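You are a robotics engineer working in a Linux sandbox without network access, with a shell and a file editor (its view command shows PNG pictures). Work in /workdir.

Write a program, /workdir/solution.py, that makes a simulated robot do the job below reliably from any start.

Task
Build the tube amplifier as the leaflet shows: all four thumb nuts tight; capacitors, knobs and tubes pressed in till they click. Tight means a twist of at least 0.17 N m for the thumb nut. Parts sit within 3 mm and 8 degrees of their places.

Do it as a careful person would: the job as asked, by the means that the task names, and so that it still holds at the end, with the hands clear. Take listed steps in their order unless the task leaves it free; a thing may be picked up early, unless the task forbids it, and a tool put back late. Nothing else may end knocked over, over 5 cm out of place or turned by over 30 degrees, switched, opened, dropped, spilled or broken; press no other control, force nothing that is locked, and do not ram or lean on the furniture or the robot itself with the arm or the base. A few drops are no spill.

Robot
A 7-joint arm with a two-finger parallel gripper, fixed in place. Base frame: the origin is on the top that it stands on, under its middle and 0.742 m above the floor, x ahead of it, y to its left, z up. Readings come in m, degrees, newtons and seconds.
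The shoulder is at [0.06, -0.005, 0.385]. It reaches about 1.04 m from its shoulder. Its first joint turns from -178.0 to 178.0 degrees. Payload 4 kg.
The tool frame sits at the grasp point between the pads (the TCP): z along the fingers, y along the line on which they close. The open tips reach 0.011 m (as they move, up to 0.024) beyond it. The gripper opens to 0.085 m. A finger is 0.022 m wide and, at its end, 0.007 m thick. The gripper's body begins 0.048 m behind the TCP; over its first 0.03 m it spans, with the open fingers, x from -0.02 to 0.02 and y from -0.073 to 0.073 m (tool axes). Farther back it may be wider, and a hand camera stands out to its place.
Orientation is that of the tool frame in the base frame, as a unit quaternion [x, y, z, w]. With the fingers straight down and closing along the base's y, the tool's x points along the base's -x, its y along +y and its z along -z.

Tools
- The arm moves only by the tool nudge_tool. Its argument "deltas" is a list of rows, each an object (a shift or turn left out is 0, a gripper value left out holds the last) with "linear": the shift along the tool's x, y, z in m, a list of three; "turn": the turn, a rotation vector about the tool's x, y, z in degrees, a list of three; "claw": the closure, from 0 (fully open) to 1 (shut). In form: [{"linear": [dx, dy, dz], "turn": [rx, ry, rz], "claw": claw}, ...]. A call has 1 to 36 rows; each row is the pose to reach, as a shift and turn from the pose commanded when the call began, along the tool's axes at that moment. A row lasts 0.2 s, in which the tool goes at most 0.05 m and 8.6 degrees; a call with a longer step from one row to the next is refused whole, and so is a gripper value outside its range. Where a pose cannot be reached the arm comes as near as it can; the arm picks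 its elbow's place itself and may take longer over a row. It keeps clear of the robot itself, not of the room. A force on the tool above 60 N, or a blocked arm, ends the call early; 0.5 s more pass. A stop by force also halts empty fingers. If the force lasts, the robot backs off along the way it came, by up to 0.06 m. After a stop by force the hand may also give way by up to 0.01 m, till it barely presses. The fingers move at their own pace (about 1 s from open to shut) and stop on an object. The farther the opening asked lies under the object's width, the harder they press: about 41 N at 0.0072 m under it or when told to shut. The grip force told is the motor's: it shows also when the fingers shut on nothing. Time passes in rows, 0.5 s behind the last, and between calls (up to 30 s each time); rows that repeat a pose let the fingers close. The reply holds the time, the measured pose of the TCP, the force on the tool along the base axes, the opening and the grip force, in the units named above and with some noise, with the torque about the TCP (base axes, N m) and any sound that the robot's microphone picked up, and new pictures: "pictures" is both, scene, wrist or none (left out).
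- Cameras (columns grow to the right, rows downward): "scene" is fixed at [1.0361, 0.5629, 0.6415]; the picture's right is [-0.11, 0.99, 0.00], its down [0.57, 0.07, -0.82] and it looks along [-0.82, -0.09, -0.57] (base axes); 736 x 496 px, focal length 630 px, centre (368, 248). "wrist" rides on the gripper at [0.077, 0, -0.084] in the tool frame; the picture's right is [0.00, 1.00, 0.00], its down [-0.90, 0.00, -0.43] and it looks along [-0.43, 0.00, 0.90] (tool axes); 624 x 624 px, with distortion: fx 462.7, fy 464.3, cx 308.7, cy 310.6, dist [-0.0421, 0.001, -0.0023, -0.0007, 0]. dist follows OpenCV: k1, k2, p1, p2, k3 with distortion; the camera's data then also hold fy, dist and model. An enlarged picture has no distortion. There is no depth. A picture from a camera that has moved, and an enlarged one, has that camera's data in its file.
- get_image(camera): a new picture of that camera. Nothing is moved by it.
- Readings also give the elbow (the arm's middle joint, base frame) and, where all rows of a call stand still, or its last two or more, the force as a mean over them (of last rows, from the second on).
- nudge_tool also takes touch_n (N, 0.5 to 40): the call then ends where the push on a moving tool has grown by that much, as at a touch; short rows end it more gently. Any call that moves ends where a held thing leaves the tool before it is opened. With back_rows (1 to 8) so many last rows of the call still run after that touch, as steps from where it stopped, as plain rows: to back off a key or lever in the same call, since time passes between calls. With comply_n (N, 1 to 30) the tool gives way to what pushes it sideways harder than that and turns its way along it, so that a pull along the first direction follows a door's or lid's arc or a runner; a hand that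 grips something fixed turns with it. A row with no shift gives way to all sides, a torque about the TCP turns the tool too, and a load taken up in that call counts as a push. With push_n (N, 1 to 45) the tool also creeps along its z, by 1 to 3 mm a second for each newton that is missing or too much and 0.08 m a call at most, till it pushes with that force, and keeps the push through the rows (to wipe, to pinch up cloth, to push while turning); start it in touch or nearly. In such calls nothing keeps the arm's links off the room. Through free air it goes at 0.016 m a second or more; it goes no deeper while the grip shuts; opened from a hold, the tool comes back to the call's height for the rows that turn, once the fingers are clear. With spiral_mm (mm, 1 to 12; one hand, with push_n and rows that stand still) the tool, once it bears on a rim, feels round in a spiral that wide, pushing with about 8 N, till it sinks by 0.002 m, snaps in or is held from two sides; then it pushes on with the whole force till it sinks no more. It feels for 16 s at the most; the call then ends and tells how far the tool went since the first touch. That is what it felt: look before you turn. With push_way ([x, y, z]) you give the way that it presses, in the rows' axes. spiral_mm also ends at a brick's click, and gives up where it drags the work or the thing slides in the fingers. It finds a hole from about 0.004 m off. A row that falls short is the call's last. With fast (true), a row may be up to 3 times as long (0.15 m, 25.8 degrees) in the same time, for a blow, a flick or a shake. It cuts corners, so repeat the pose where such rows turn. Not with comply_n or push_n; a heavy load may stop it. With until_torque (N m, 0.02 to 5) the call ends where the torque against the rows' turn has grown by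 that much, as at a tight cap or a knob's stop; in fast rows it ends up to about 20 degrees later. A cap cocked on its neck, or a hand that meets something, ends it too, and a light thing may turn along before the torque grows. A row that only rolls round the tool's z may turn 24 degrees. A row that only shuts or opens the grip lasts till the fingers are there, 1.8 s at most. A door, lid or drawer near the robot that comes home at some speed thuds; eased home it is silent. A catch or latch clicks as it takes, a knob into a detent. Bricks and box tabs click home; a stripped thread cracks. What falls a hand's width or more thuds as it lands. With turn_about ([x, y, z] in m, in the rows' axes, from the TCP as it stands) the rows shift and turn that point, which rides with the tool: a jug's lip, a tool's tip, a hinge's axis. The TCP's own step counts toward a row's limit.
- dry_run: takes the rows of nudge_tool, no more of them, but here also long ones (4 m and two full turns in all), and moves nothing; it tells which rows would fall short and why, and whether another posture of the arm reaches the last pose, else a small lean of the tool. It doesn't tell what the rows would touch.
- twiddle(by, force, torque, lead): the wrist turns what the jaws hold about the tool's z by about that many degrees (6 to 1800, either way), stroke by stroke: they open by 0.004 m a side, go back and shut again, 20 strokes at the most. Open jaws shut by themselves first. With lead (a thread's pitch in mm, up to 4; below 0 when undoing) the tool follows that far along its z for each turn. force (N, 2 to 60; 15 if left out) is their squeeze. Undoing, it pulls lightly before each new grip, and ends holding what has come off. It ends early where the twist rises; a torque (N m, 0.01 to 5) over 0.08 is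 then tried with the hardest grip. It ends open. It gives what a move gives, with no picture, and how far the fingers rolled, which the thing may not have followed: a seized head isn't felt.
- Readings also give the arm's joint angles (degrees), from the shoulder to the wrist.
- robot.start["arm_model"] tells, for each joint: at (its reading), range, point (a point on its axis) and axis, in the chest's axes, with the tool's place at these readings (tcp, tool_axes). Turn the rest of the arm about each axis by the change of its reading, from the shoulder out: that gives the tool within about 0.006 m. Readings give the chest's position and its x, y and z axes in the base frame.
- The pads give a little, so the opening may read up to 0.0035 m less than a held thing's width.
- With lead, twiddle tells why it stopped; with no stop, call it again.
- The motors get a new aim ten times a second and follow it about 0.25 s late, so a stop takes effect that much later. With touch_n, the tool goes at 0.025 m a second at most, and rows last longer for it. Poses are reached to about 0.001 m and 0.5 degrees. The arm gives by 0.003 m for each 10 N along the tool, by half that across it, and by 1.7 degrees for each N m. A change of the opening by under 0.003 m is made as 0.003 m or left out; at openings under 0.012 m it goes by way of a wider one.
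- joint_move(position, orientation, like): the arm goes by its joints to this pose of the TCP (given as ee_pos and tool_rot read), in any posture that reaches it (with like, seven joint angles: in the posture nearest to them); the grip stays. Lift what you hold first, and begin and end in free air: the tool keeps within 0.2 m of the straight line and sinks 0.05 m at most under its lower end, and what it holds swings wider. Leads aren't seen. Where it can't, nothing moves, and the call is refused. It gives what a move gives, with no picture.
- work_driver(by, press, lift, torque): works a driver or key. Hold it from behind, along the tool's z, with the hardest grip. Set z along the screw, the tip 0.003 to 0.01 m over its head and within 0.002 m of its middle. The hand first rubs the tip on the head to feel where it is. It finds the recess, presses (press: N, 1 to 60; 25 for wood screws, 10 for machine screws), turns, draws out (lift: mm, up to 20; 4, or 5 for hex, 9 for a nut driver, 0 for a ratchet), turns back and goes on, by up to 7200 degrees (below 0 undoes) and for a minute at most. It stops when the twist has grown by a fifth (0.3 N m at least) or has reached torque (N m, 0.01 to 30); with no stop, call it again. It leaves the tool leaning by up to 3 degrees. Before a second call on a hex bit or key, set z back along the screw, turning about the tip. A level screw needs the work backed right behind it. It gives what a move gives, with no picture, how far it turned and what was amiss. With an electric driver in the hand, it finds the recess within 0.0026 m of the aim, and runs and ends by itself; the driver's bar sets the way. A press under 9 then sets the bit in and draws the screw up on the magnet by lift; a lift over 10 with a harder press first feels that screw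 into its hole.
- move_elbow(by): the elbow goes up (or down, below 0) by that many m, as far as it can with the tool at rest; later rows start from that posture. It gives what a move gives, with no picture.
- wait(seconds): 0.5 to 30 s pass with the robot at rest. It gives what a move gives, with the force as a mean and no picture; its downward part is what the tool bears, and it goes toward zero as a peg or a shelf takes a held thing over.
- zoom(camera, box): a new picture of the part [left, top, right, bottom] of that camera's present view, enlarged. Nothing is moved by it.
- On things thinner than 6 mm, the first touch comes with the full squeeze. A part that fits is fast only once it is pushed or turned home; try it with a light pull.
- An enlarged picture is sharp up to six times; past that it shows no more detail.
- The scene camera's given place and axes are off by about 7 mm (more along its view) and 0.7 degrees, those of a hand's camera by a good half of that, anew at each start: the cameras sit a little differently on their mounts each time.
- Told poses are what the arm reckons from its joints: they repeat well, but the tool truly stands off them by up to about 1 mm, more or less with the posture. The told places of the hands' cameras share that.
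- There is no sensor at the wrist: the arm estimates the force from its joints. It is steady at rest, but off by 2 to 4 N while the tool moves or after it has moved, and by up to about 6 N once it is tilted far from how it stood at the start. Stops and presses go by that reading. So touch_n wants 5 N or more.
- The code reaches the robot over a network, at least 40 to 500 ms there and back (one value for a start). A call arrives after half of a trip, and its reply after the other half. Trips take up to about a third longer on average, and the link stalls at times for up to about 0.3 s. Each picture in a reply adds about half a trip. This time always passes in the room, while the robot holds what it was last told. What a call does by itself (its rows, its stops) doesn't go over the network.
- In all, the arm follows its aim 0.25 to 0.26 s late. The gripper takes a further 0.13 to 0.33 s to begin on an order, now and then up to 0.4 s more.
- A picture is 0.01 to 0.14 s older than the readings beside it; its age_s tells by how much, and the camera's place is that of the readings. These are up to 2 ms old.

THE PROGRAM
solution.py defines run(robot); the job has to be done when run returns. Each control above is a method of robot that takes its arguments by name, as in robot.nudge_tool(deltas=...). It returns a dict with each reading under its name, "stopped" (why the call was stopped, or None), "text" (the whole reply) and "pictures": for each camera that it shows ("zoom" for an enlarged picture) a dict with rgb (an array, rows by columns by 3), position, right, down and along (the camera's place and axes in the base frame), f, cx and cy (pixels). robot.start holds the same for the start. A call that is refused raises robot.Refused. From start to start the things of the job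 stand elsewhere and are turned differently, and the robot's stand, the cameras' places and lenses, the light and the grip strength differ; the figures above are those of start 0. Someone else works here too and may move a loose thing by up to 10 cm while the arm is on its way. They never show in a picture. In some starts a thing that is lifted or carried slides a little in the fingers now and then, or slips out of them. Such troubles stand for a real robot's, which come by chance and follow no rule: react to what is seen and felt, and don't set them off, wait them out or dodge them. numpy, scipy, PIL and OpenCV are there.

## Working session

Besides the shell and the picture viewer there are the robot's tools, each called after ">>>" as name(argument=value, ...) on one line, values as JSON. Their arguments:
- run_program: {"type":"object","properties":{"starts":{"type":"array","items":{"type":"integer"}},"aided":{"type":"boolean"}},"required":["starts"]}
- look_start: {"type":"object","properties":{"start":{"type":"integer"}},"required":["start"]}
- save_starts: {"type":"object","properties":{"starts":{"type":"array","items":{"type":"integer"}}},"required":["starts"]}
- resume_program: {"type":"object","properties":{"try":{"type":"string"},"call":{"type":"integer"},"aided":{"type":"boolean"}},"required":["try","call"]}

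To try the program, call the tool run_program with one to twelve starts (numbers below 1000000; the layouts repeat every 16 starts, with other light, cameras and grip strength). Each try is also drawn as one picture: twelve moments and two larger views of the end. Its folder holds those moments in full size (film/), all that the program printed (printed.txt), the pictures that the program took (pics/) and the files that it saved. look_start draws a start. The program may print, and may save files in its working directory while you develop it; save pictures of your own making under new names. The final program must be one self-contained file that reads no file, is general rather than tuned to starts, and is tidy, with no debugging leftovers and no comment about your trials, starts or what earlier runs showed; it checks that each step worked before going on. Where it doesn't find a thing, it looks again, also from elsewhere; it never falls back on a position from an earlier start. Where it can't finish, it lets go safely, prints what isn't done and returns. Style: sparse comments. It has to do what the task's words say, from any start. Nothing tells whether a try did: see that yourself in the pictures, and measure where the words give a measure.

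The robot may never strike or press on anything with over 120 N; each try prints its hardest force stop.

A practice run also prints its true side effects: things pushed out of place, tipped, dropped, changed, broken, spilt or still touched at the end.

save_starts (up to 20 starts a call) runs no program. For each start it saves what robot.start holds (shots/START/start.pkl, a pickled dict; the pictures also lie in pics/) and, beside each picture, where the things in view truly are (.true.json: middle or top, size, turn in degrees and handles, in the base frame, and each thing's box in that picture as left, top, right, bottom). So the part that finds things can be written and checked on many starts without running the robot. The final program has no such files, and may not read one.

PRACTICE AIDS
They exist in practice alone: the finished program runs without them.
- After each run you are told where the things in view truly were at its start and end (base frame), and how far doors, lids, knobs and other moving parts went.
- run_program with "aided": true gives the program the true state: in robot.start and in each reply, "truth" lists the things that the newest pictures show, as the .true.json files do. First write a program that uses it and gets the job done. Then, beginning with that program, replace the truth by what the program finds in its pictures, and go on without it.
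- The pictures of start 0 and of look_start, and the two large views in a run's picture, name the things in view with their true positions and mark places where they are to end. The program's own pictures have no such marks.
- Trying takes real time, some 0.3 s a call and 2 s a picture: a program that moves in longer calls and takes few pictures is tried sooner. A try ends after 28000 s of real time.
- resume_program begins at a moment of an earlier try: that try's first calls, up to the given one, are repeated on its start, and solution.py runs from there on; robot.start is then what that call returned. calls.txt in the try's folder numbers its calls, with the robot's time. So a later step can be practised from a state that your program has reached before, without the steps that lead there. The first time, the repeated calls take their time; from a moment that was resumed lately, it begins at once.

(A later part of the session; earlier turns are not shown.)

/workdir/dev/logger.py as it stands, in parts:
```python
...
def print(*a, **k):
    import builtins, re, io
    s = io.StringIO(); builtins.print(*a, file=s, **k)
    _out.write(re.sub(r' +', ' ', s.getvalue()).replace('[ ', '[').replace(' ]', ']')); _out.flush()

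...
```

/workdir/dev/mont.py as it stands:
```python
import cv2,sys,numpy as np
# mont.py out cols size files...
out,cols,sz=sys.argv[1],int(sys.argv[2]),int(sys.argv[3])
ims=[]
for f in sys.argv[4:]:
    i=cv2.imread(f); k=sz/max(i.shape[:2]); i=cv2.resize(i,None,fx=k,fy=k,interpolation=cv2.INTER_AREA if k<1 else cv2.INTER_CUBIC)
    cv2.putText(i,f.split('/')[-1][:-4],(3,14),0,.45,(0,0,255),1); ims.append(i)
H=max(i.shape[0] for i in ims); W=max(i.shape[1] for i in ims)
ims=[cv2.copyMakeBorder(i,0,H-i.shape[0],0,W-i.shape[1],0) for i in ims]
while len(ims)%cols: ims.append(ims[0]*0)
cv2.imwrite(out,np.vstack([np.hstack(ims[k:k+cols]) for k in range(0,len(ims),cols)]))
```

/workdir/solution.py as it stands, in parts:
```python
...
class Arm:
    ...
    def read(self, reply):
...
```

>>> run_program(starts=[4801,320,274,253,7018,329,9601,9603,9605,9606,9612,9615])

```text
start 4801: the program ran to its end; ended at 2341 s after 772 calls; force stops 0; side effects: none; picture: runs/056_start4801/film.png
truly, at the start (base frame, m): amplifier plinth middle [0.504, 0.316, 0.037], turned 0.0 degrees; circuit board middle [0.243, 0.384, 0.023], turned 0.0 degrees; cover plate middle [0.773, 0.333, 0.019], turned 0.0 degrees; brass spacer middle [0.169, 0.248, 0.014], turned 0.0 degrees; brass spacer middle [0.219, 0.249, 0.014], turned 0.0 degrees; brass spacer middle [0.308, 0.149, 0.005], turned -154.0 degrees; brass spacer middle [0.649, 0.088, 0.005], turned 176.0 degrees; capacitor middle [0.391, 0.427, 0.009], turned -88.0 degrees; capacitor middle [0.607, 0.429, 0.009], turned 60.0 degrees; thumb nut middle [0.676, 0.157, 0.002], turned -149.0 degrees; thumb nut middle [0.908, 0.154, -0.003], turned -113.0 degrees; thumb nut middle [0.75, -0.001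, -0.003], turned -178.0 degrees; thumb nut middle [0.744, 0.095, -0.003], turned 22.0 degrees; amplifier tube middle [0.546, 0.463, 0.014], turned -156.0 degrees; amplifier tube middle [0.758, 0.443, 0.038], turned 0.0 degrees; control knob middle [0.434, 0.17, 0.009], turned 149.0 degrees
truly, at the end (base frame, m): amplifier plinth middle [0.504, 0.316, 0.037], turned 0.0 degrees; circuit board middle [0.505, 0.317, 0.054], turned 0.0 degrees; cover plate middle [0.505, 0.316, 0.08], turned 0.0 degrees; brass spacer middle [0.592, 0.27, 0.048], turned -37.0 degrees; thumb nut middle [0.592, 0.271, 0.071], turned -43.0 degrees; thumb nut middle [0.416, 0.269, 0.071], turned -154.0 degrees; thumb nut middle [0.416, 0.361, 0.071], turned -138.0 degrees; thumb nut middle [0.592, 0.363, 0.071], turned 29.0 degrees; amplifier tube middle [0.45, 0.332, 0.092], turned 112.0 degrees; amplifier tube middle [0.56, 0.333, 0.092], turned 2.0 degrees; control knob middle [0.505, 0.281, 0.075], turned -144.0 degrees; control knob middle [0.55, 0.281, 0.075], turned 176.0 degrees; control knob middle [0.46, 0.28, 0.075], turned 114.0 degrees; project board middle [0.504, 0.326, 0.002], turned 0.0 degrees; amplifier leaflet middle [0.502, 0.59, 0.124], turned 0.0 degrees
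circuit board: the arm stopped on its way (stopped in row 10: the held thing left the tool; the commanded pose is now the measured one)
The amplifier is built.

start 320: the program ran to its end; ended at 2123 s after 775 calls; force stops 0; side effects: none; picture: runs/056_start320/film.png
truly, at the start (base frame, m): amplifier plinth middle [0.159, 0.549, 0.044], turned 42.0 degrees; circuit board middle [-0.081, 0.426, 0.03], turned 42.0 degrees; cover plate middle [0.349, 0.742, 0.026], turned 42.0 degrees; brass spacer middle [-0.046, 0.276, 0.021], turned 42.0 degrees; brass spacer middle [-0.009, 0.31, 0.021], turned 42.0 degrees; brass spacer middle [0.197, 0.308, 0.012], turned -108.0 degrees; brass spacer middle [0.153, 0.226, 0.012], turned -61.0 degrees; capacitor middle [-0.002, 0.593, 0.016], turned -54.0 degrees; capacitor middle [0.048, 0.623, 0.016], turned -66.0 degrees; thumb nut middle [0.405, 0.51, 0.004], turned -61.0 degrees; thumb nut middle [0.494, 0.616, 0.004], turned -53.0 degrees; thumb nut middle [0.521, 0.667, 0.01], turned 87.0 degrees; thumb nut middle [0.514, 0.544, 0.004], turned 43.0 degrees; amplifier tube middle [0.15, 0.698, 0.021], turned -103.0 degrees; amplifier tube middle [0.214, 0.858, 0.016], turned 74.0 degrees; control knob middle [0.32, 0.528, 0.016], turned 32.0 degrees
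truly, at the end (base frame, m): amplifier plinth middle [0.159, 0.55, 0.044], turned 42.0 degrees; circuit board middle [0.158, 0.55, 0.061], turned 42.0 degrees; cover plate middle [0.159, 0.551, 0.087], turned 42.0 degrees; brass spacer middle [0.256, 0.575, 0.055], turned 66.0 degrees; brass spacer middle [0.194, 0.643, 0.055], turned 79.0 degrees; thumb nut middle [0.063, 0.525, 0.078], turned -38.0 degrees; thumb nut middle [0.255, 0.575, 0.078], turned -82.0 degrees; thumb nut middle [0.125, 0.457, 0.077], turned 130.0 degrees; thumb nut middle [0.193, 0.643, 0.078], turned 70.0 degrees; amplifier tube middle [0.188, 0.599, 0.099], turned 22.0 degrees; amplifier tube middle [0.107, 0.525, 0.099], turned 105.0 degrees; control knob middle [0.216, 0.554, 0.082], turned -16.0 degrees; control knob middle [0.149, 0.493, 0.082], turned 179.0 degrees; control knob middle [0.183, 0.524, 0.082], turned 39.0 degrees; project board middle [0.152, 0.557, 0.009], turned 42.0 degrees; amplifier leaflet middle [-0.036, 0.745, 0.131], turned 42.0 degrees
The amplifier is built.

start 274: the program ran to its end; ended at 2038 s after 703 calls; force stops 0; side effects: none; picture: runs/056_start274/film.png
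truly, at the start (base frame, m): amplifier plinth middle [0.475, 0.267, 0.042], turned -3.0 degrees; circuit board middle [0.219, 0.35, 0.028], turned -3.0 degrees; cover plate middle [0.746, 0.268, 0.023], turned -3.0 degrees; brass spacer middle [0.182, 0.138, 0.019], turned -100.0 degrees; brass spacer middle [0.188, 0.216, 0.019], turned -3.0 degrees; brass spacer middle [0.332, 0.011, 0.01], turned 92.0 degrees; brass spacer middle [0.433, 0.051, 0.01], turned -161.0 degrees; capacitor middle [0.399, 0.425, 0.014], turned -16.0 degrees; capacitor middle [0.348, 0.42, 0.014], turned -132.0 degrees; thumb nut middle [0.646, 0.168, 0.011], turned -3.0 degrees; thumb nut middle [0.697, 0.088, 0.002], turned 77.0 degrees; thumb nut middle [0.79, 0.107, 0.011], turned 60.0 degrees; thumb nut middle [0.712, 0.137, 0.011], turned -54.0 degrees; amplifier tube middle [0.49, 0.397, 0.018], turned -84.0 degrees; amplifier tube middle [0.736, 0.379, 0.042], turned -3.0 degrees; control knob middle [0.386, 0.158, 0.013], turned 107.0 degrees
truly, at the end (base frame, m): amplifier plinth middle [0.476, 0.267, 0.042], turned -3.0 degrees; circuit board middle [0.476, 0.267, 0.059], turned -3.0 degrees; cover plate middle [0.476, 0.268, 0.085], turned -3.0 degrees; brass spacer middle [0.561, 0.216, 0.052], turned -40.0 degrees; brass spacer middle [0.566, 0.309, 0.052], turned 126.0 degrees; thumb nut middle [0.39, 0.318, 0.075], turned 149.0 degrees; thumb nut middle [0.561, 0.217, 0.075], turned 11.0 degrees; thumb nut middle [0.386, 0.226, 0.075], turned -156.0 degrees; thumb nut middle [0.566, 0.309, 0.075], turned -46.0 degrees; amplifier tube middle [0.422, 0.286, 0.097], turned 19.0 degrees; amplifier tube middle [0.532, 0.281, 0.097], turned -9.0 degrees; control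 knob middle [0.475, 0.231, 0.079], turned 152.0 degrees; control knob middle [0.43, 0.234, 0.079], turned -161.0 degrees; control knob middle [0.52, 0.229, 0.079], turned 8.0 degrees; project board middle [0.476, 0.277, 0.007], turned -3.0 degrees; amplifier leaflet middle [0.489, 0.541, 0.128], turned -3.0 degrees
The amplifier is built.

start 253: the program ran to its end; ended at 2141 s after 813 calls; force stops 0; side effects: none; picture: runs/056_start253/film.png
truly, at the start (base frame, m): amplifier plinth middle [0.412, 0.417, 0.039], turned 13.0 degrees; circuit board middle [0.143, 0.427, 0.025], turned 13.0 degrees; cover plate middle [0.672, 0.493, 0.021], turned 13.0 degrees; brass spacer middle [0.101, 0.278, 0.016], turned 13.0 degrees; brass spacer middle [0.149, 0.29, 0.016], turned 13.0 degrees; brass spacer middle [0.338, 0.21, 0.007], turned 68.0 degrees; brass spacer middle [0.464, 0.175, 0.007], turned -60.0 degrees; capacitor middle [0.478, 0.557, 0.011], turned 41.0 degrees; capacitor middle [0.254, 0.538, 0.011], turned -69.0 degrees; thumb nut middle [0.631, 0.299, -0.001], turned -152.0 degrees; thumb nut middle [0.639, 0.357, 0.008], turned 147.0 degrees; thumb nut middle [0.731, 0.192, -0.001], turned 6.0 degrees; thumb nut middle [0.715, 0.326, 0.005], turned -59.0 degrees; amplifier tube middle [0.423, 0.533, 0.016], turned 151.0 degrees; amplifier tube middle [0.616, 0.758, 0.007], turned 101.0 degrees; control knob middle [0.552, 0.224, 0.002], turned -130.0 degrees
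truly, at the end (base frame, m): amplifier plinth middle [0.412, 0.418, 0.039], turned 13.0 degrees; circuit board middle [0.413, 0.418, 0.056], turned 13.0 degrees; cover plate middle [0.412, 0.418, 0.082], turned 13.0 degrees; brass spacer middle [0.509, 0.393, 0.05], turned -18.0 degrees; brass spacer middle [0.488, 0.483, 0.05], turned 84.0 degrees; thumb nut middle [0.509, 0.393, 0.073], turned 169.0 degrees; thumb nut middle [0.488, 0.482, 0.073], turned 157.0 degrees; thumb nut middle [0.316, 0.442, 0.073], turned -6.0 degrees; thumb nut middle [0.337, 0.353, 0.073], turned 54.0 degrees; amplifier tube middle [0.463, 0.446, 0.094], turned -56.0 degrees; amplifier tube middle [0.356, 0.421, 0.094], turned 24.0 degrees; control knob middle [0.377, 0.373, 0.077], turned -56.0 degrees; control knob middle [0.421, 0.383, 0.077], turned 130.0 degrees; control knob middle [0.465, 0.393, 0.077], turned 20.0 degrees; project board middle [0.41, 0.427, 0.004], turned 13.0 degrees; amplifier leaflet middle [0.35, 0.685, 0.126], turned 13.0 degrees
capacitor: the capacitor is not where it was
knob: the knob does not sit in the fingers as it should
The amplifier is built.

start 7018: the program ran to its end; ended at 2015 s after 773 calls; force stops 0; side effects: none; picture: runs/056_start7018/film.png
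truly, at the start (base frame, m): amplifier plinth middle [0.23, 0.526, 0.037], turned 32.0 degrees; circuit board middle [-0.028, 0.449, 0.023], turned 32.0 degrees; cover plate middle [0.452, 0.681, 0.018], turned 32.0 degrees; brass spacer middle [-0.02, 0.294, 0.014], turned 32.0 degrees; brass spacer middle [0.069, 0.233, -0.003], turned 31.0 degrees; brass spacer middle [0.358, 0.34, 0.005], turned 131.0 degrees; brass spacer middle [0.124, 0.237, 0.005], turned 109.0 degrees; capacitor middle [0.126, 0.578, 0.009], turned 5.0 degrees; capacitor middle [0.074, 0.565, 0.009], turned -111.0 degrees; thumb nut middle [0.463, 0.487, 0.003], turned 44.0 degrees; thumb nut middle [0.474, 0.571, 0.006], turned 32.0 degrees; thumb nut middle [0.512, 0.514, 0.002], turned -41.0 degrees; thumb nut middle [0.556, 0.57, 0.006], turned 20.0 degrees; amplifier tube middle [0.228, 0.695, 0.013], turned -44.0 degrees; amplifier tube middle [0.381, 0.767, 0.038], turned 32.0 degrees; control knob middle [0.351, 0.39, -0.001], turned -28.0 degrees
truly, at the end (base frame, m): amplifier plinth middle [0.23, 0.526, 0.037], turned 32.0 degrees; circuit board middle [0.231, 0.527, 0.054], turned 32.0 degrees; cover plate middle [0.23, 0.527, 0.08], turned 32.0 degrees; brass spacer middle [0.282, 0.612, 0.047], turned 49.0 degrees; brass spacer middle [0.18, 0.441, 0.047], turned 64.0 degrees; brass spacer middle [0.33, 0.534, 0.047], turned 72.0 degrees; thumb nut middle [0.281, 0.612, 0.07], turned 168.0 degrees; thumb nut middle [0.131, 0.52, 0.07], turned 2.0 degrees; thumb nut middle [0.329, 0.533, 0.07], turned 102.0 degrees; thumb nut middle [0.179, 0.441, 0.07], turned 27.0 degrees; amplifier tube middle [0.175, 0.512, 0.092], turned 140.0 degrees; amplifier tube middle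 [0.269, 0.57, 0.092], turned 34.0 degrees; control knob middle [0.249, 0.497, 0.075], turned 26.0 degrees; control knob middle [0.288, 0.52, 0.075], turned -101.0 degrees; control knob middle [0.211, 0.473, 0.075], turned -179.0 degrees; project board middle [0.225, 0.535, 0.002], turned 32.0 degrees
The amplifier is built.

start 329: the program ran to its end; ended at 2226 s after 756 calls; force stops 0; side effects: none; picture: runs/056_start329/film.png
truly, at the start (base frame, m): amplifier plinth middle [0.222, 0.518, 0.045], turned 34.0 degrees; circuit board middle [-0.034, 0.433, 0.032], turned 34.0 degrees; cover plate middle [0.438, 0.68, 0.027], turned 34.0 degrees; brass spacer middle [-0.022, 0.279, 0.023], turned 34.0 degrees; brass spacer middle [0.02, 0.306, 0.023], turned 34.0 degrees; brass spacer middle [0.151, 0.268, 0.006], turned 35.0 degrees; brass spacer middle [0.252, 0.385, 0.023], turned 136.0 degrees; capacitor middle [0.031, 0.562, 0.018], turned -116.0 degrees; capacitor middle [0.138, 0.608, 0.018], turned -33.0 degrees; thumb nut middle [0.469, 0.422, 0.006], turned -163.0 degrees; thumb nut middle [0.519, 0.478, 0.006], turned 65.0 degrees; thumb nut middle [0.603, 0.601, 0.015], turned -65.0 degrees; thumb nut middle [0.485, 0.562, 0.015], turned 91.0 degrees; amplifier tube middle [0.17, 0.654, 0.022], turned -164.0 degrees; amplifier tube middle [0.365, 0.763, 0.046], turned 34.0 degrees; control knob middle [0.362, 0.411, 0.008], turned 114.0 degrees
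truly, at the end (base frame, m): amplifier plinth middle [0.222, 0.518, 0.045], turned 34.0 degrees; circuit board middle [0.223, 0.518, 0.062], turned 34.0 degrees; cover plate middle [0.222, 0.518, 0.088], turned 34.0 degrees; thumb nut middle [0.27, 0.605, 0.079], turned -144.0 degrees; thumb nut middle [0.123, 0.508, 0.079], turned 48.0 degrees; thumb nut middle [0.321, 0.528, 0.079], turned -18.0 degrees; thumb nut middle [0.174, 0.431, 0.079], turned 96.0 degrees; amplifier tube middle [0.168, 0.501, 0.1], turned -147.0 degrees; amplifier tube middle [0.26, 0.561, 0.1], turned 42.0 degrees; control knob middle [0.243, 0.488, 0.083], turned 122.0 degrees; control knob middle [0.28, 0.513, 0.083], turned 4.0 degrees; control knob middle [0.205, 0.463, 0.083], turned -83.0 degrees; project board middle [0.216, 0.527, 0.011], turned 34.0 degrees; amplifier leaflet middle [0.07, 0.747, 0.132], turned 34.0 degrees
thumb nut: the thumb nut is not where it was
The amplifier is built.

start 9601: the program ran to its end; ended at 2171 s after 765 calls; force stops 0; side effects: none; picture: runs/056_start9601/film.png
truly, at the start (base frame, m): amplifier plinth middle [0.504, 0.316, 0.037], turned 0.0 degrees; circuit board middle [0.243, 0.384, 0.023], turned 0.0 degrees; cover plate middle [0.773, 0.333, 0.019], turned 0.0 degrees; brass spacer middle [0.169, 0.248, 0.014], turned 0.0 degrees; brass spacer middle [0.219, 0.249, 0.014], turned 0.0 degrees; brass spacer middle [0.308, 0.149, 0.005], turned -154.0 degrees; brass spacer middle [0.649, 0.088, 0.005], turned 176.0 degrees; capacitor middle [0.391, 0.427, 0.009], turned -88.0 degrees; capacitor middle [0.607, 0.429, 0.009], turned 60.0 degrees; thumb nut middle [0.676, 0.157, 0.002], turned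 -149.0 degrees; thumb nut middle [0.908, 0.154, -0.003], turned -113.0 degrees; thumb nut middle [0.75, -0.001, -0.003], turned -178.0 degrees; thumb nut middle [0.744, 0.095, -0.003], turned 22.0 degrees; amplifier tube middle [0.546, 0.463, 0.014], turned -156.0 degrees; amplifier tube middle [0.758, 0.443, 0.038], turned 0.0 degrees; control knob middle [0.434, 0.17, 0.009], turned 149.0 degrees
truly, at the end (base frame, m): amplifier plinth middle [0.504, 0.316, 0.037], turned 0.0 degrees; circuit board middle [0.505, 0.316, 0.054], turned 0.0 degrees; cover plate middle [0.504, 0.316, 0.08], turned 0.0 degrees; brass spacer middle [0.592, 0.27, 0.048], turned -37.0 degrees; brass spacer middle [0.592, 0.363, 0.048], turned -38.0 degrees; brass spacer middle [0.416, 0.27, 0.048], turned 151.0 degrees; thumb nut middle [0.592, 0.27, 0.071], turned -37.0 degrees; thumb nut middle [0.416, 0.27, 0.071], turned -152.0 degrees; thumb nut middle [0.416, 0.362, 0.071], turned -142.0 degrees; thumb nut middle [0.592, 0.362, 0.071], turned 22.0 degrees; amplifier tube middle [0.45, 0.332, 0.092], turned 121.0 degrees; amplifier tube middle [0.56, 0.332, 0.092], turned -2.0 degrees; control knob middle [0.505, 0.28, 0.075], turned -148.0 degrees; control knob middle [0.55, 0.28, 0.075], turned 176.0 degrees; control knob middle [0.46, 0.28, 0.075], turned 110.0 degrees; project board middle [0.504, 0.326, 0.002], turned 0.0 degrees
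capacitor: the fingers have missed the capacitor
The amplifier is built.

start 9603: the program ran to its end; ended at 1879 s after 728 calls; force stops 0; side effects: none; picture: runs/056_start9603/film.png
truly, at the start (base frame, m): amplifier plinth middle [0.413, 0.408, 0.046], turned 10.0 degrees; circuit board middle [0.144, 0.43, 0.032], turned 10.0 degrees; cover plate middle [0.675, 0.471, 0.027], turned 10.0 degrees; brass spacer middle [0.177, 0.193, 0.006], turned 9.0 degrees; brass spacer middle [0.144, 0.293, 0.023], turned 10.0 degrees; brass spacer middle [0.477, 0.182, 0.014], turned -100.0 degrees; brass spacer middle [0.353, 0.206, 0.014], turned -111.0 degrees; capacitor middle [0.38, 0.534, 0.018], turned -34.0 degrees; capacitor middle [0.3, 0.54, 0.018], turned 44.0 degrees; thumb nut middle [0.623, 0.321, 0.015], turned -74.0 degrees; thumb nut middle [0.634, 0.253, 0.006], turned -81.0 degrees; thumb nut middle [0.847, 0.361, 0.015], turned 163.0 degrees; thumb nut middle [0.671, 0.152, 0.006], turned -98.0 degrees; amplifier tube middle [0.484, 0.568, 0.022], turned 19.0 degrees; amplifier tube middle [0.641, 0.576, 0.047], turned 10.0 degrees; control knob middle [0.284, 0.155, 0.008], turned 141.0 degrees
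truly, at the end (base frame, m): amplifier plinth middle [0.413, 0.408, 0.046], turned 10.0 degrees; circuit board middle [0.414, 0.409, 0.063], turned 10.0 degrees; cover plate middle [0.414, 0.408, 0.089], turned 10.0 degrees; brass spacer middle [0.508, 0.379, 0.056], turned -29.0 degrees; brass spacer middle [0.491, 0.468, 0.056], turned -62.0 degrees; thumb nut middle [0.318, 0.437, 0.079], turned -56.0 degrees; thumb nut middle [0.491, 0.469, 0.079], turned -67.0 degrees; thumb nut middle [0.335, 0.347, 0.079], turned 174.0 degrees; thumb nut middle [0.508, 0.378, 0.079], turned -91.0 degrees; amplifier tube middle [0.357, 0.415, 0.101], turned -94.0 degrees; amplifier tube middle [0.465, 0.434, 0.101], turned 15.0 degrees; control knob middle [0.376, 0.365, 0.083], turned 156.0 degrees; control knob middle [0.42, 0.373, 0.083], turned -145.0 degrees; control knob middle [0.464, 0.381, 0.083], turned 163.0 degrees; project board middle [0.411, 0.418, 0.011], turned 10.0 degrees; amplifier leaflet middle [0.363, 0.678, 0.132], turned 10.0 degrees
The amplifier is built.

start 9605: the program ran to its end; ended at 1775 s after 680 calls; force stops 0; side effects: none; picture: runs/056_start9605/film.png
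truly, at the start (base frame, m): amplifier plinth middle [0.421, 0.419, 0.039], turned 12.0 degrees; circuit board middle [0.152, 0.435, 0.025], turned 12.0 degrees; cover plate middle [0.682, 0.488, 0.021], turned 12.0 degrees; brass spacer middle [0.106, 0.288, 0.016], turned 12.0 degrees; brass spacer middle [0.155, 0.298, 0.016], turned 12.0 degrees; brass spacer middle [0.357, 0.135, 0.007], turned -52.0 degrees; brass spacer middle [0.545, 0.325, 0.016], turned -160.0 degrees; capacitor middle [0.34, 0.535, 0.011], turned 28.0 degrees; capacitor middle [0.393, 0.559, 0.011], turned -165.0 degrees; thumb nut middle [0.604, 0.318, 0.008], turned 127.0 degrees; thumb nut middle [0.832, 0.368, 0.008], turned 39.0 degrees; thumb nut middle [0.671, 0.225, -0.001], turned 144.0 degrees; thumb nut middle [0.695, 0.303, -0.001], turned 152.0 degrees; amplifier tube middle [0.49, 0.553, 0.015], turned -174.0 degrees; amplifier tube middle [0.646, 0.593, 0.04], turned 12.0 degrees; control knob middle [0.449, 0.211, 0.002], turned 71.0 degrees
truly, at the end (base frame, m): amplifier plinth middle [0.422, 0.419, 0.039], turned 12.0 degrees; circuit board middle [0.422, 0.42, 0.056], turned 12.0 degrees; cover plate middle [0.422, 0.42, 0.082], turned 12.0 degrees; brass spacer middle [0.344, 0.357, 0.05], turned -15.0 degrees; brass spacer middle [0.517, 0.392, 0.05], turned -26.0 degrees; brass spacer middle [0.498, 0.482, 0.05], turned -150.0 degrees; thumb nut middle [0.326, 0.447, 0.072], turned 122.0 degrees; thumb nut middle [0.345, 0.357, 0.073], turned 56.0 degrees; thumb nut middle [0.517, 0.392, 0.073], turned 166.0 degrees; thumb nut middle [0.498, 0.482, 0.073], turned 100.0 degrees; amplifier tube middle [0.365, 0.425, 0.094], turned 137.0 degrees; amplifier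 tube middle [0.473, 0.447, 0.094], turned 22.0 degrees; control knob middle [0.473, 0.394, 0.077], turned 43.0 degrees; control knob middle [0.429, 0.385, 0.077], turned 132.0 degrees; control knob middle [0.385, 0.376, 0.077], turned 0.0 degrees; project board middle [0.419, 0.429, 0.004], turned 12.0 degrees
The amplifier is built.

start 9606: the program ran to its end; ended at 2078 s after 759 calls; force stops 0; side effects: none; picture: runs/056_start9606/film.png
truly, at the start (base frame, m): amplifier plinth middle [0.493, 0.274, 0.044], turned -5.0 degrees; circuit board middle [0.239, 0.364, 0.03], turned -5.0 degrees; cover plate middle [0.763, 0.267, 0.026], turned -5.0 degrees; brass spacer middle [0.154, 0.235, 0.021], turned -5.0 degrees; brass spacer middle [0.204, 0.231, 0.021], turned -5.0 degrees; brass spacer middle [0.369, 0.072, 0.012], turned -41.0 degrees; brass spacer middle [0.34, 0.095, 0.012], turned -2.0 degrees; capacitor middle [0.538, 0.384, 0.016], turned -149.0 degrees; capacitor middle [0.635, 0.402, 0.016], turned -123.0 degrees; thumb nut middle [0.641, 0.156, 0.013], turned -28.0 degrees; thumb nut middle [0.711, 0.004, 0.004], turned -95.0 degrees; thumb nut middle [0.732, 0.108, 0.013], turned -4.0 degrees; thumb nut middle [0.879, 0.12, 0.013], turned 113.0 degrees; amplifier tube middle [0.687, 0.384, 0.045], turned -5.0 degrees; amplifier tube middle [0.769, 0.417, 0.02], turned 2.0 degrees; control knob middle [0.354, 0.116, 0.009], turned 179.0 degrees
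truly, at the end (base frame, m): amplifier plinth middle [0.494, 0.274, 0.044], turned -4.0 degrees; circuit board middle [0.495, 0.273, 0.061], turned -4.0 degrees; cover plate middle [0.494, 0.274, 0.087], turned -4.0 degrees; brass spacer middle [0.403, 0.235, 0.055], turned -32.0 degrees; brass spacer middle [0.578, 0.221, 0.055], turned -43.0 degrees; brass spacer middle [0.585, 0.313, 0.054], turned -32.0 degrees; thumb nut middle [0.41, 0.327, 0.077], turned -71.0 degrees; thumb nut middle [0.578, 0.221, 0.078], turned -82.0 degrees; thumb nut middle [0.585, 0.313, 0.077], turned -54.0 degrees; thumb nut middle [0.403, 0.235, 0.078], turned 128.0 degrees; amplifier tube middle [0.551, 0.285, 0.099], turned -12.0 degrees; amplifier tube middle [0.441, 0.294, 0.099], turned 108.0 degrees; control knob middle [0.447, 0.241, 0.082], turned -19.0 degrees; control knob middle [0.537, 0.234, 0.082], turned 88.0 degrees; control knob middle [0.492, 0.237, 0.082], turned 9.0 degrees; project board middle [0.494, 0.284, 0.009], turned -5.0 degrees
The amplifier is built.

start 9612: the program ran to its end; ended at 2185 s after 754 calls; force stops 0; side effects: none; picture: runs/056_start9612/film.png
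truly, at the start (base frame, m): amplifier plinth middle [0.427, 0.361, 0.044], turned 9.0 degrees; circuit board middle [0.159, 0.391, 0.03], turned 9.0 degrees; cover plate middle [0.691, 0.418, 0.026], turned 9.0 degrees; brass spacer middle [0.106, 0.246, 0.021], turned 9.0 degrees; brass spacer middle [0.155, 0.254, 0.021], turned 9.0 degrees; brass spacer middle [0.293, 0.284, 0.021], turned 22.0 degrees; brass spacer middle [0.404, 0.114, 0.012], turned 136.0 degrees; capacitor middle [0.269, 0.484, 0.016], turned 175.0 degrees; capacitor middle [0.463, 0.471, 0.016], turned -49.0 degrees; thumb nut middle [0.636, 0.141, 0.004], turned 30.0 degrees; thumb nut middle [0.765, 0.226, 0.004], turned 168.0 degrees; thumb nut middle [0.786, 0.3, 0.013], turned -112.0 degrees; thumb nut middle [0.706, 0.193, 0.004], turned -106.0 degrees; amplifier tube middle [0.548, 0.519, 0.021], turned -166.0 degrees; amplifier tube middle [0.713, 0.588, 0.017], turned 58.0 degrees; control knob middle [0.33, 0.233, 0.016], turned -33.0 degrees
truly, at the end (base frame, m): amplifier plinth middle [0.426, 0.361, 0.044], turned 9.0 degrees; circuit board middle [0.427, 0.362, 0.061], turned 9.0 degrees; cover plate middle [0.426, 0.362, 0.087], turned 9.0 degrees; brass spacer middle [0.346, 0.302, 0.055], turned -32.0 degrees; brass spacer middle [0.333, 0.394, 0.055], turned 38.0 degrees; thumb nut middle [0.506, 0.42, 0.078], turned 42.0 degrees; thumb nut middle [0.521, 0.33, 0.078], turned 177.0 degrees; thumb nut middle [0.347, 0.302, 0.078], turned -102.0 degrees; thumb nut middle [0.332, 0.393, 0.078], turned -74.0 degrees; amplifier tube middle [0.479, 0.386, 0.099], turned -9.0 degrees; amplifier tube middle [0.37, 0.369, 0.099], turned -142.0 degrees; control knob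 middle [0.477, 0.333, 0.082], turned -71.0 degrees; control knob middle [0.388, 0.319, 0.082], turned 174.0 degrees; control knob middle [0.433, 0.326, 0.082], turned 72.0 degrees; project board middle [0.425, 0.372, 0.009], turned 9.0 degrees; amplifier leaflet middle [0.385, 0.633, 0.131], turned 9.0 degrees
The amplifier is built.

start 9615: the program ran to its end; ended at 1871 s after 717 calls; force stops 0; side effects: none; picture: runs/056_start9615/film.png
truly, at the start (base frame, m): amplifier plinth middle [0.45, 0.268, 0.042], turned 0.0 degrees; circuit board middle [0.206, 0.389, 0.029], turned -3.0 degrees; cover plate middle [0.733, 0.31, 0.024], turned -3.0 degrees; brass spacer middle [0.125, 0.258, 0.02], turned -3.0 degrees; brass spacer middle [0.175, 0.256, 0.02], turned -3.0 degrees; brass spacer middle [0.245, 0.173, 0.02], turned 116.0 degrees; brass spacer middle [0.275, 0.251, 0.02], turned -3.0 degrees; capacitor middle [0.399, 0.461, 0.015], turned -111.0 degrees; capacitor middle [0.602, 0.409, 0.015], turned 179.0 degrees; thumb nut middle [0.627, 0.068, 0.003], turned -33.0 degrees; thumb nut middle [0.846, 0.159, 0.012], turned -42.0 degrees; thumb nut middle [0.773, 0.137, 0.009], turned 175.0 degrees; thumb nut middle [0.73, 0.152, 0.012], turned 96.0 degrees; amplifier tube middle [0.548, 0.445, 0.019], turned 69.0 degrees; amplifier tube middle [0.723, 0.42, 0.043], turned -3.0 degrees; control knob middle [0.467, 0.095, 0.005], turned 157.0 degrees
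truly, at the end (base frame, m): amplifier plinth middle [0.45, 0.268, 0.042], turned 0.0 degrees; circuit board middle [0.451, 0.268, 0.059], turned 0.0 degrees; cover plate middle [0.45, 0.268, 0.085], turned 0.0 degrees; brass spacer middle [0.538, 0.221, 0.053], turned -39.0 degrees; brass spacer middle [0.539, 0.313, 0.053], turned -37.0 degrees; brass spacer middle [0.362, 0.223, 0.053], turned 106.0 degrees; thumb nut middle [0.362, 0.314, 0.076], turned -29.0 degrees; thumb nut middle [0.362, 0.222, 0.076], turned -26.0 degrees; thumb nut middle [0.538, 0.221, 0.076], turned -64.0 degrees; thumb nut middle [0.538, 0.313, 0.076], turned 96.0 degrees; amplifier tube middle [0.396, 0.285, 0.097], turned 109.0 degrees; amplifier tube middle [0.506, 0.284, 0.097], turned -2.0 degrees; control knob middle [0.451, 0.232, 0.08], turned -127.0 degrees; control knob middle [0.406, 0.233, 0.08], turned -160.0 degrees; control knob middle [0.496, 0.232, 0.08], turned -148.0 degrees; project board middle [0.463, 0.317, 0.008], turned -3.0 degrees
The amplifier is built.
```

```bash
cd /workdir; cmp solution.py bak/final_v4.py && cmp solution.py runs/056_start9615/solution.py && echo "same file as ran"; grep -n "open(\|pickle\|truth\|#D" solution.py; grep -n "^import\|^from" solution.py | tr '\n' ';'; echo; grep -n "#" solution.py | grep -v -- "-----"; for n in 4801 320 274 253 7018 329 9601 9603 9605 9606 9612 9615; do echo -n "$n:$(ls -d runs/*_start$n | wc -l) "; done; echo; grep -H . runs/056_*/printed.txt | grep -v "is built" | cut -c10-150; python3 dev/mont.py dev/m0.png 4 300 $(for d in runs/056_*; do ls $d/pics/*.png | sort -t/ -k4 -n | tail -1; done)
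```

```text
same file as ran
5:import collections;6:import contextlib;7:import copy;8:import functools;9:import itertools;10:import re;12:import cv2;13:import numpy as np;14:from scipy import ndimage;15:from scipy.spatial.transform import Rotation;
237:GIVE = np.array([0.2, 0.2, 0.5])  # mm per N
443:GROOVE = [(x, 160, 8) for x in range(-204, 205, 17)]  # between the mat and the leaflet's foot
490:# A part goes to each spot of the plinth, at the height home, over a mark whose top is at the height top.
491:# It slides on till it is at most slack short of home; the hand may lean by up to steepest.
1353:        # A drag toward the nearer end would lever a lying part up.
4801:2 320:1 274:1 253:1 7018:1 329:1 9601:1 9603:1 9605:1 9606:1 9612:1 9615:1 
start253/printed.txt:capacitor: the capacitor is not where it was
start253/printed.txt:knob: the knob does not sit in the fingers as it should
start329/printed.txt:thumb nut: the thumb nut is not where it was
start4801/printed.txt:circuit board: the arm stopped on its way (stopped in row 10: the held thing left the tool; the commanded pose is now t
start9601/printed.txt:capacitor: the fingers have missed the capacitor
```

View /workdir/dev/m0.png

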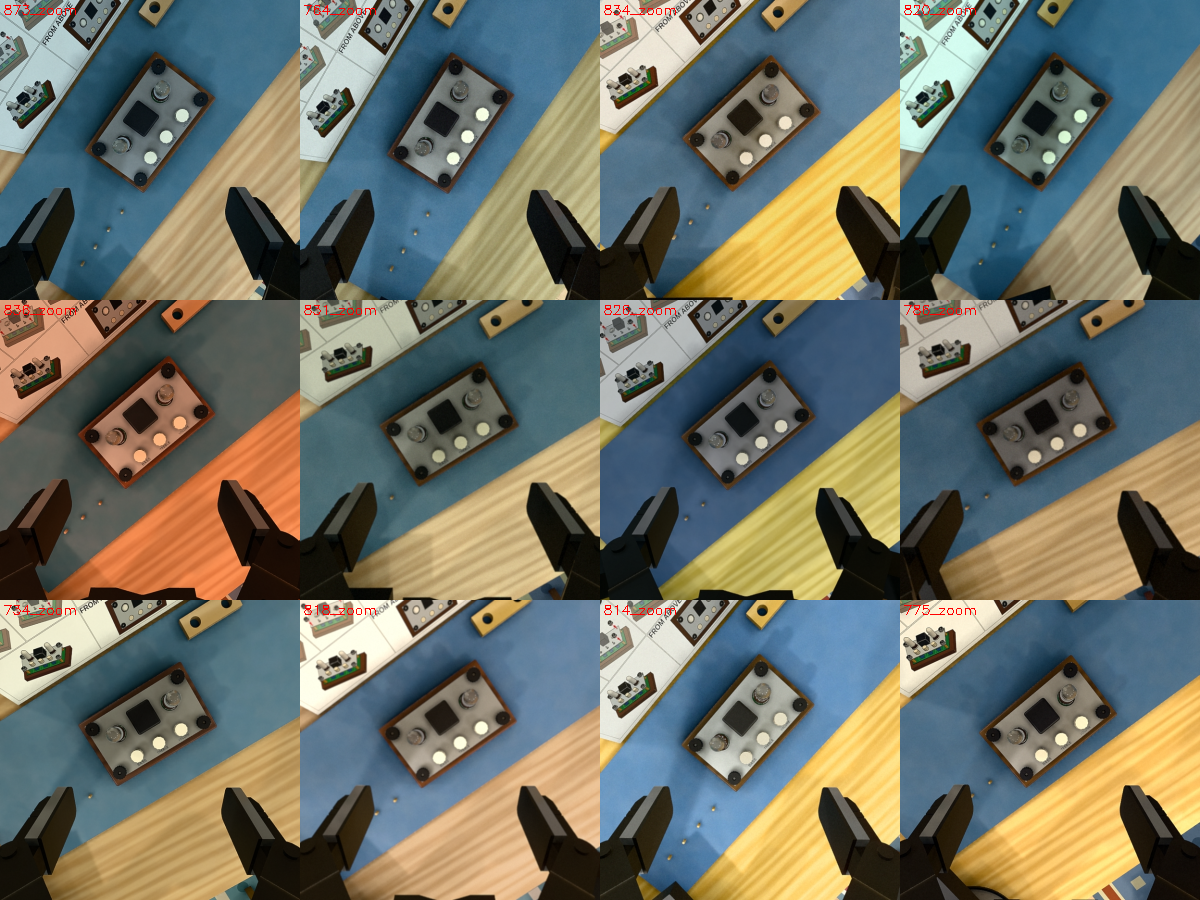

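```bash
cd /workdir && cmp solution.py bak/final_v4.py && echo identical && python3 -c "import ast;ast.parse(open('solution.py').read());print('parses')" && wc -l solution.py && grep -nE "open\(|imwrite|imread|np\.save|np\.load|pickle|truth" solution.py | head
```

```text
identical
parses
1977 solution.py
```

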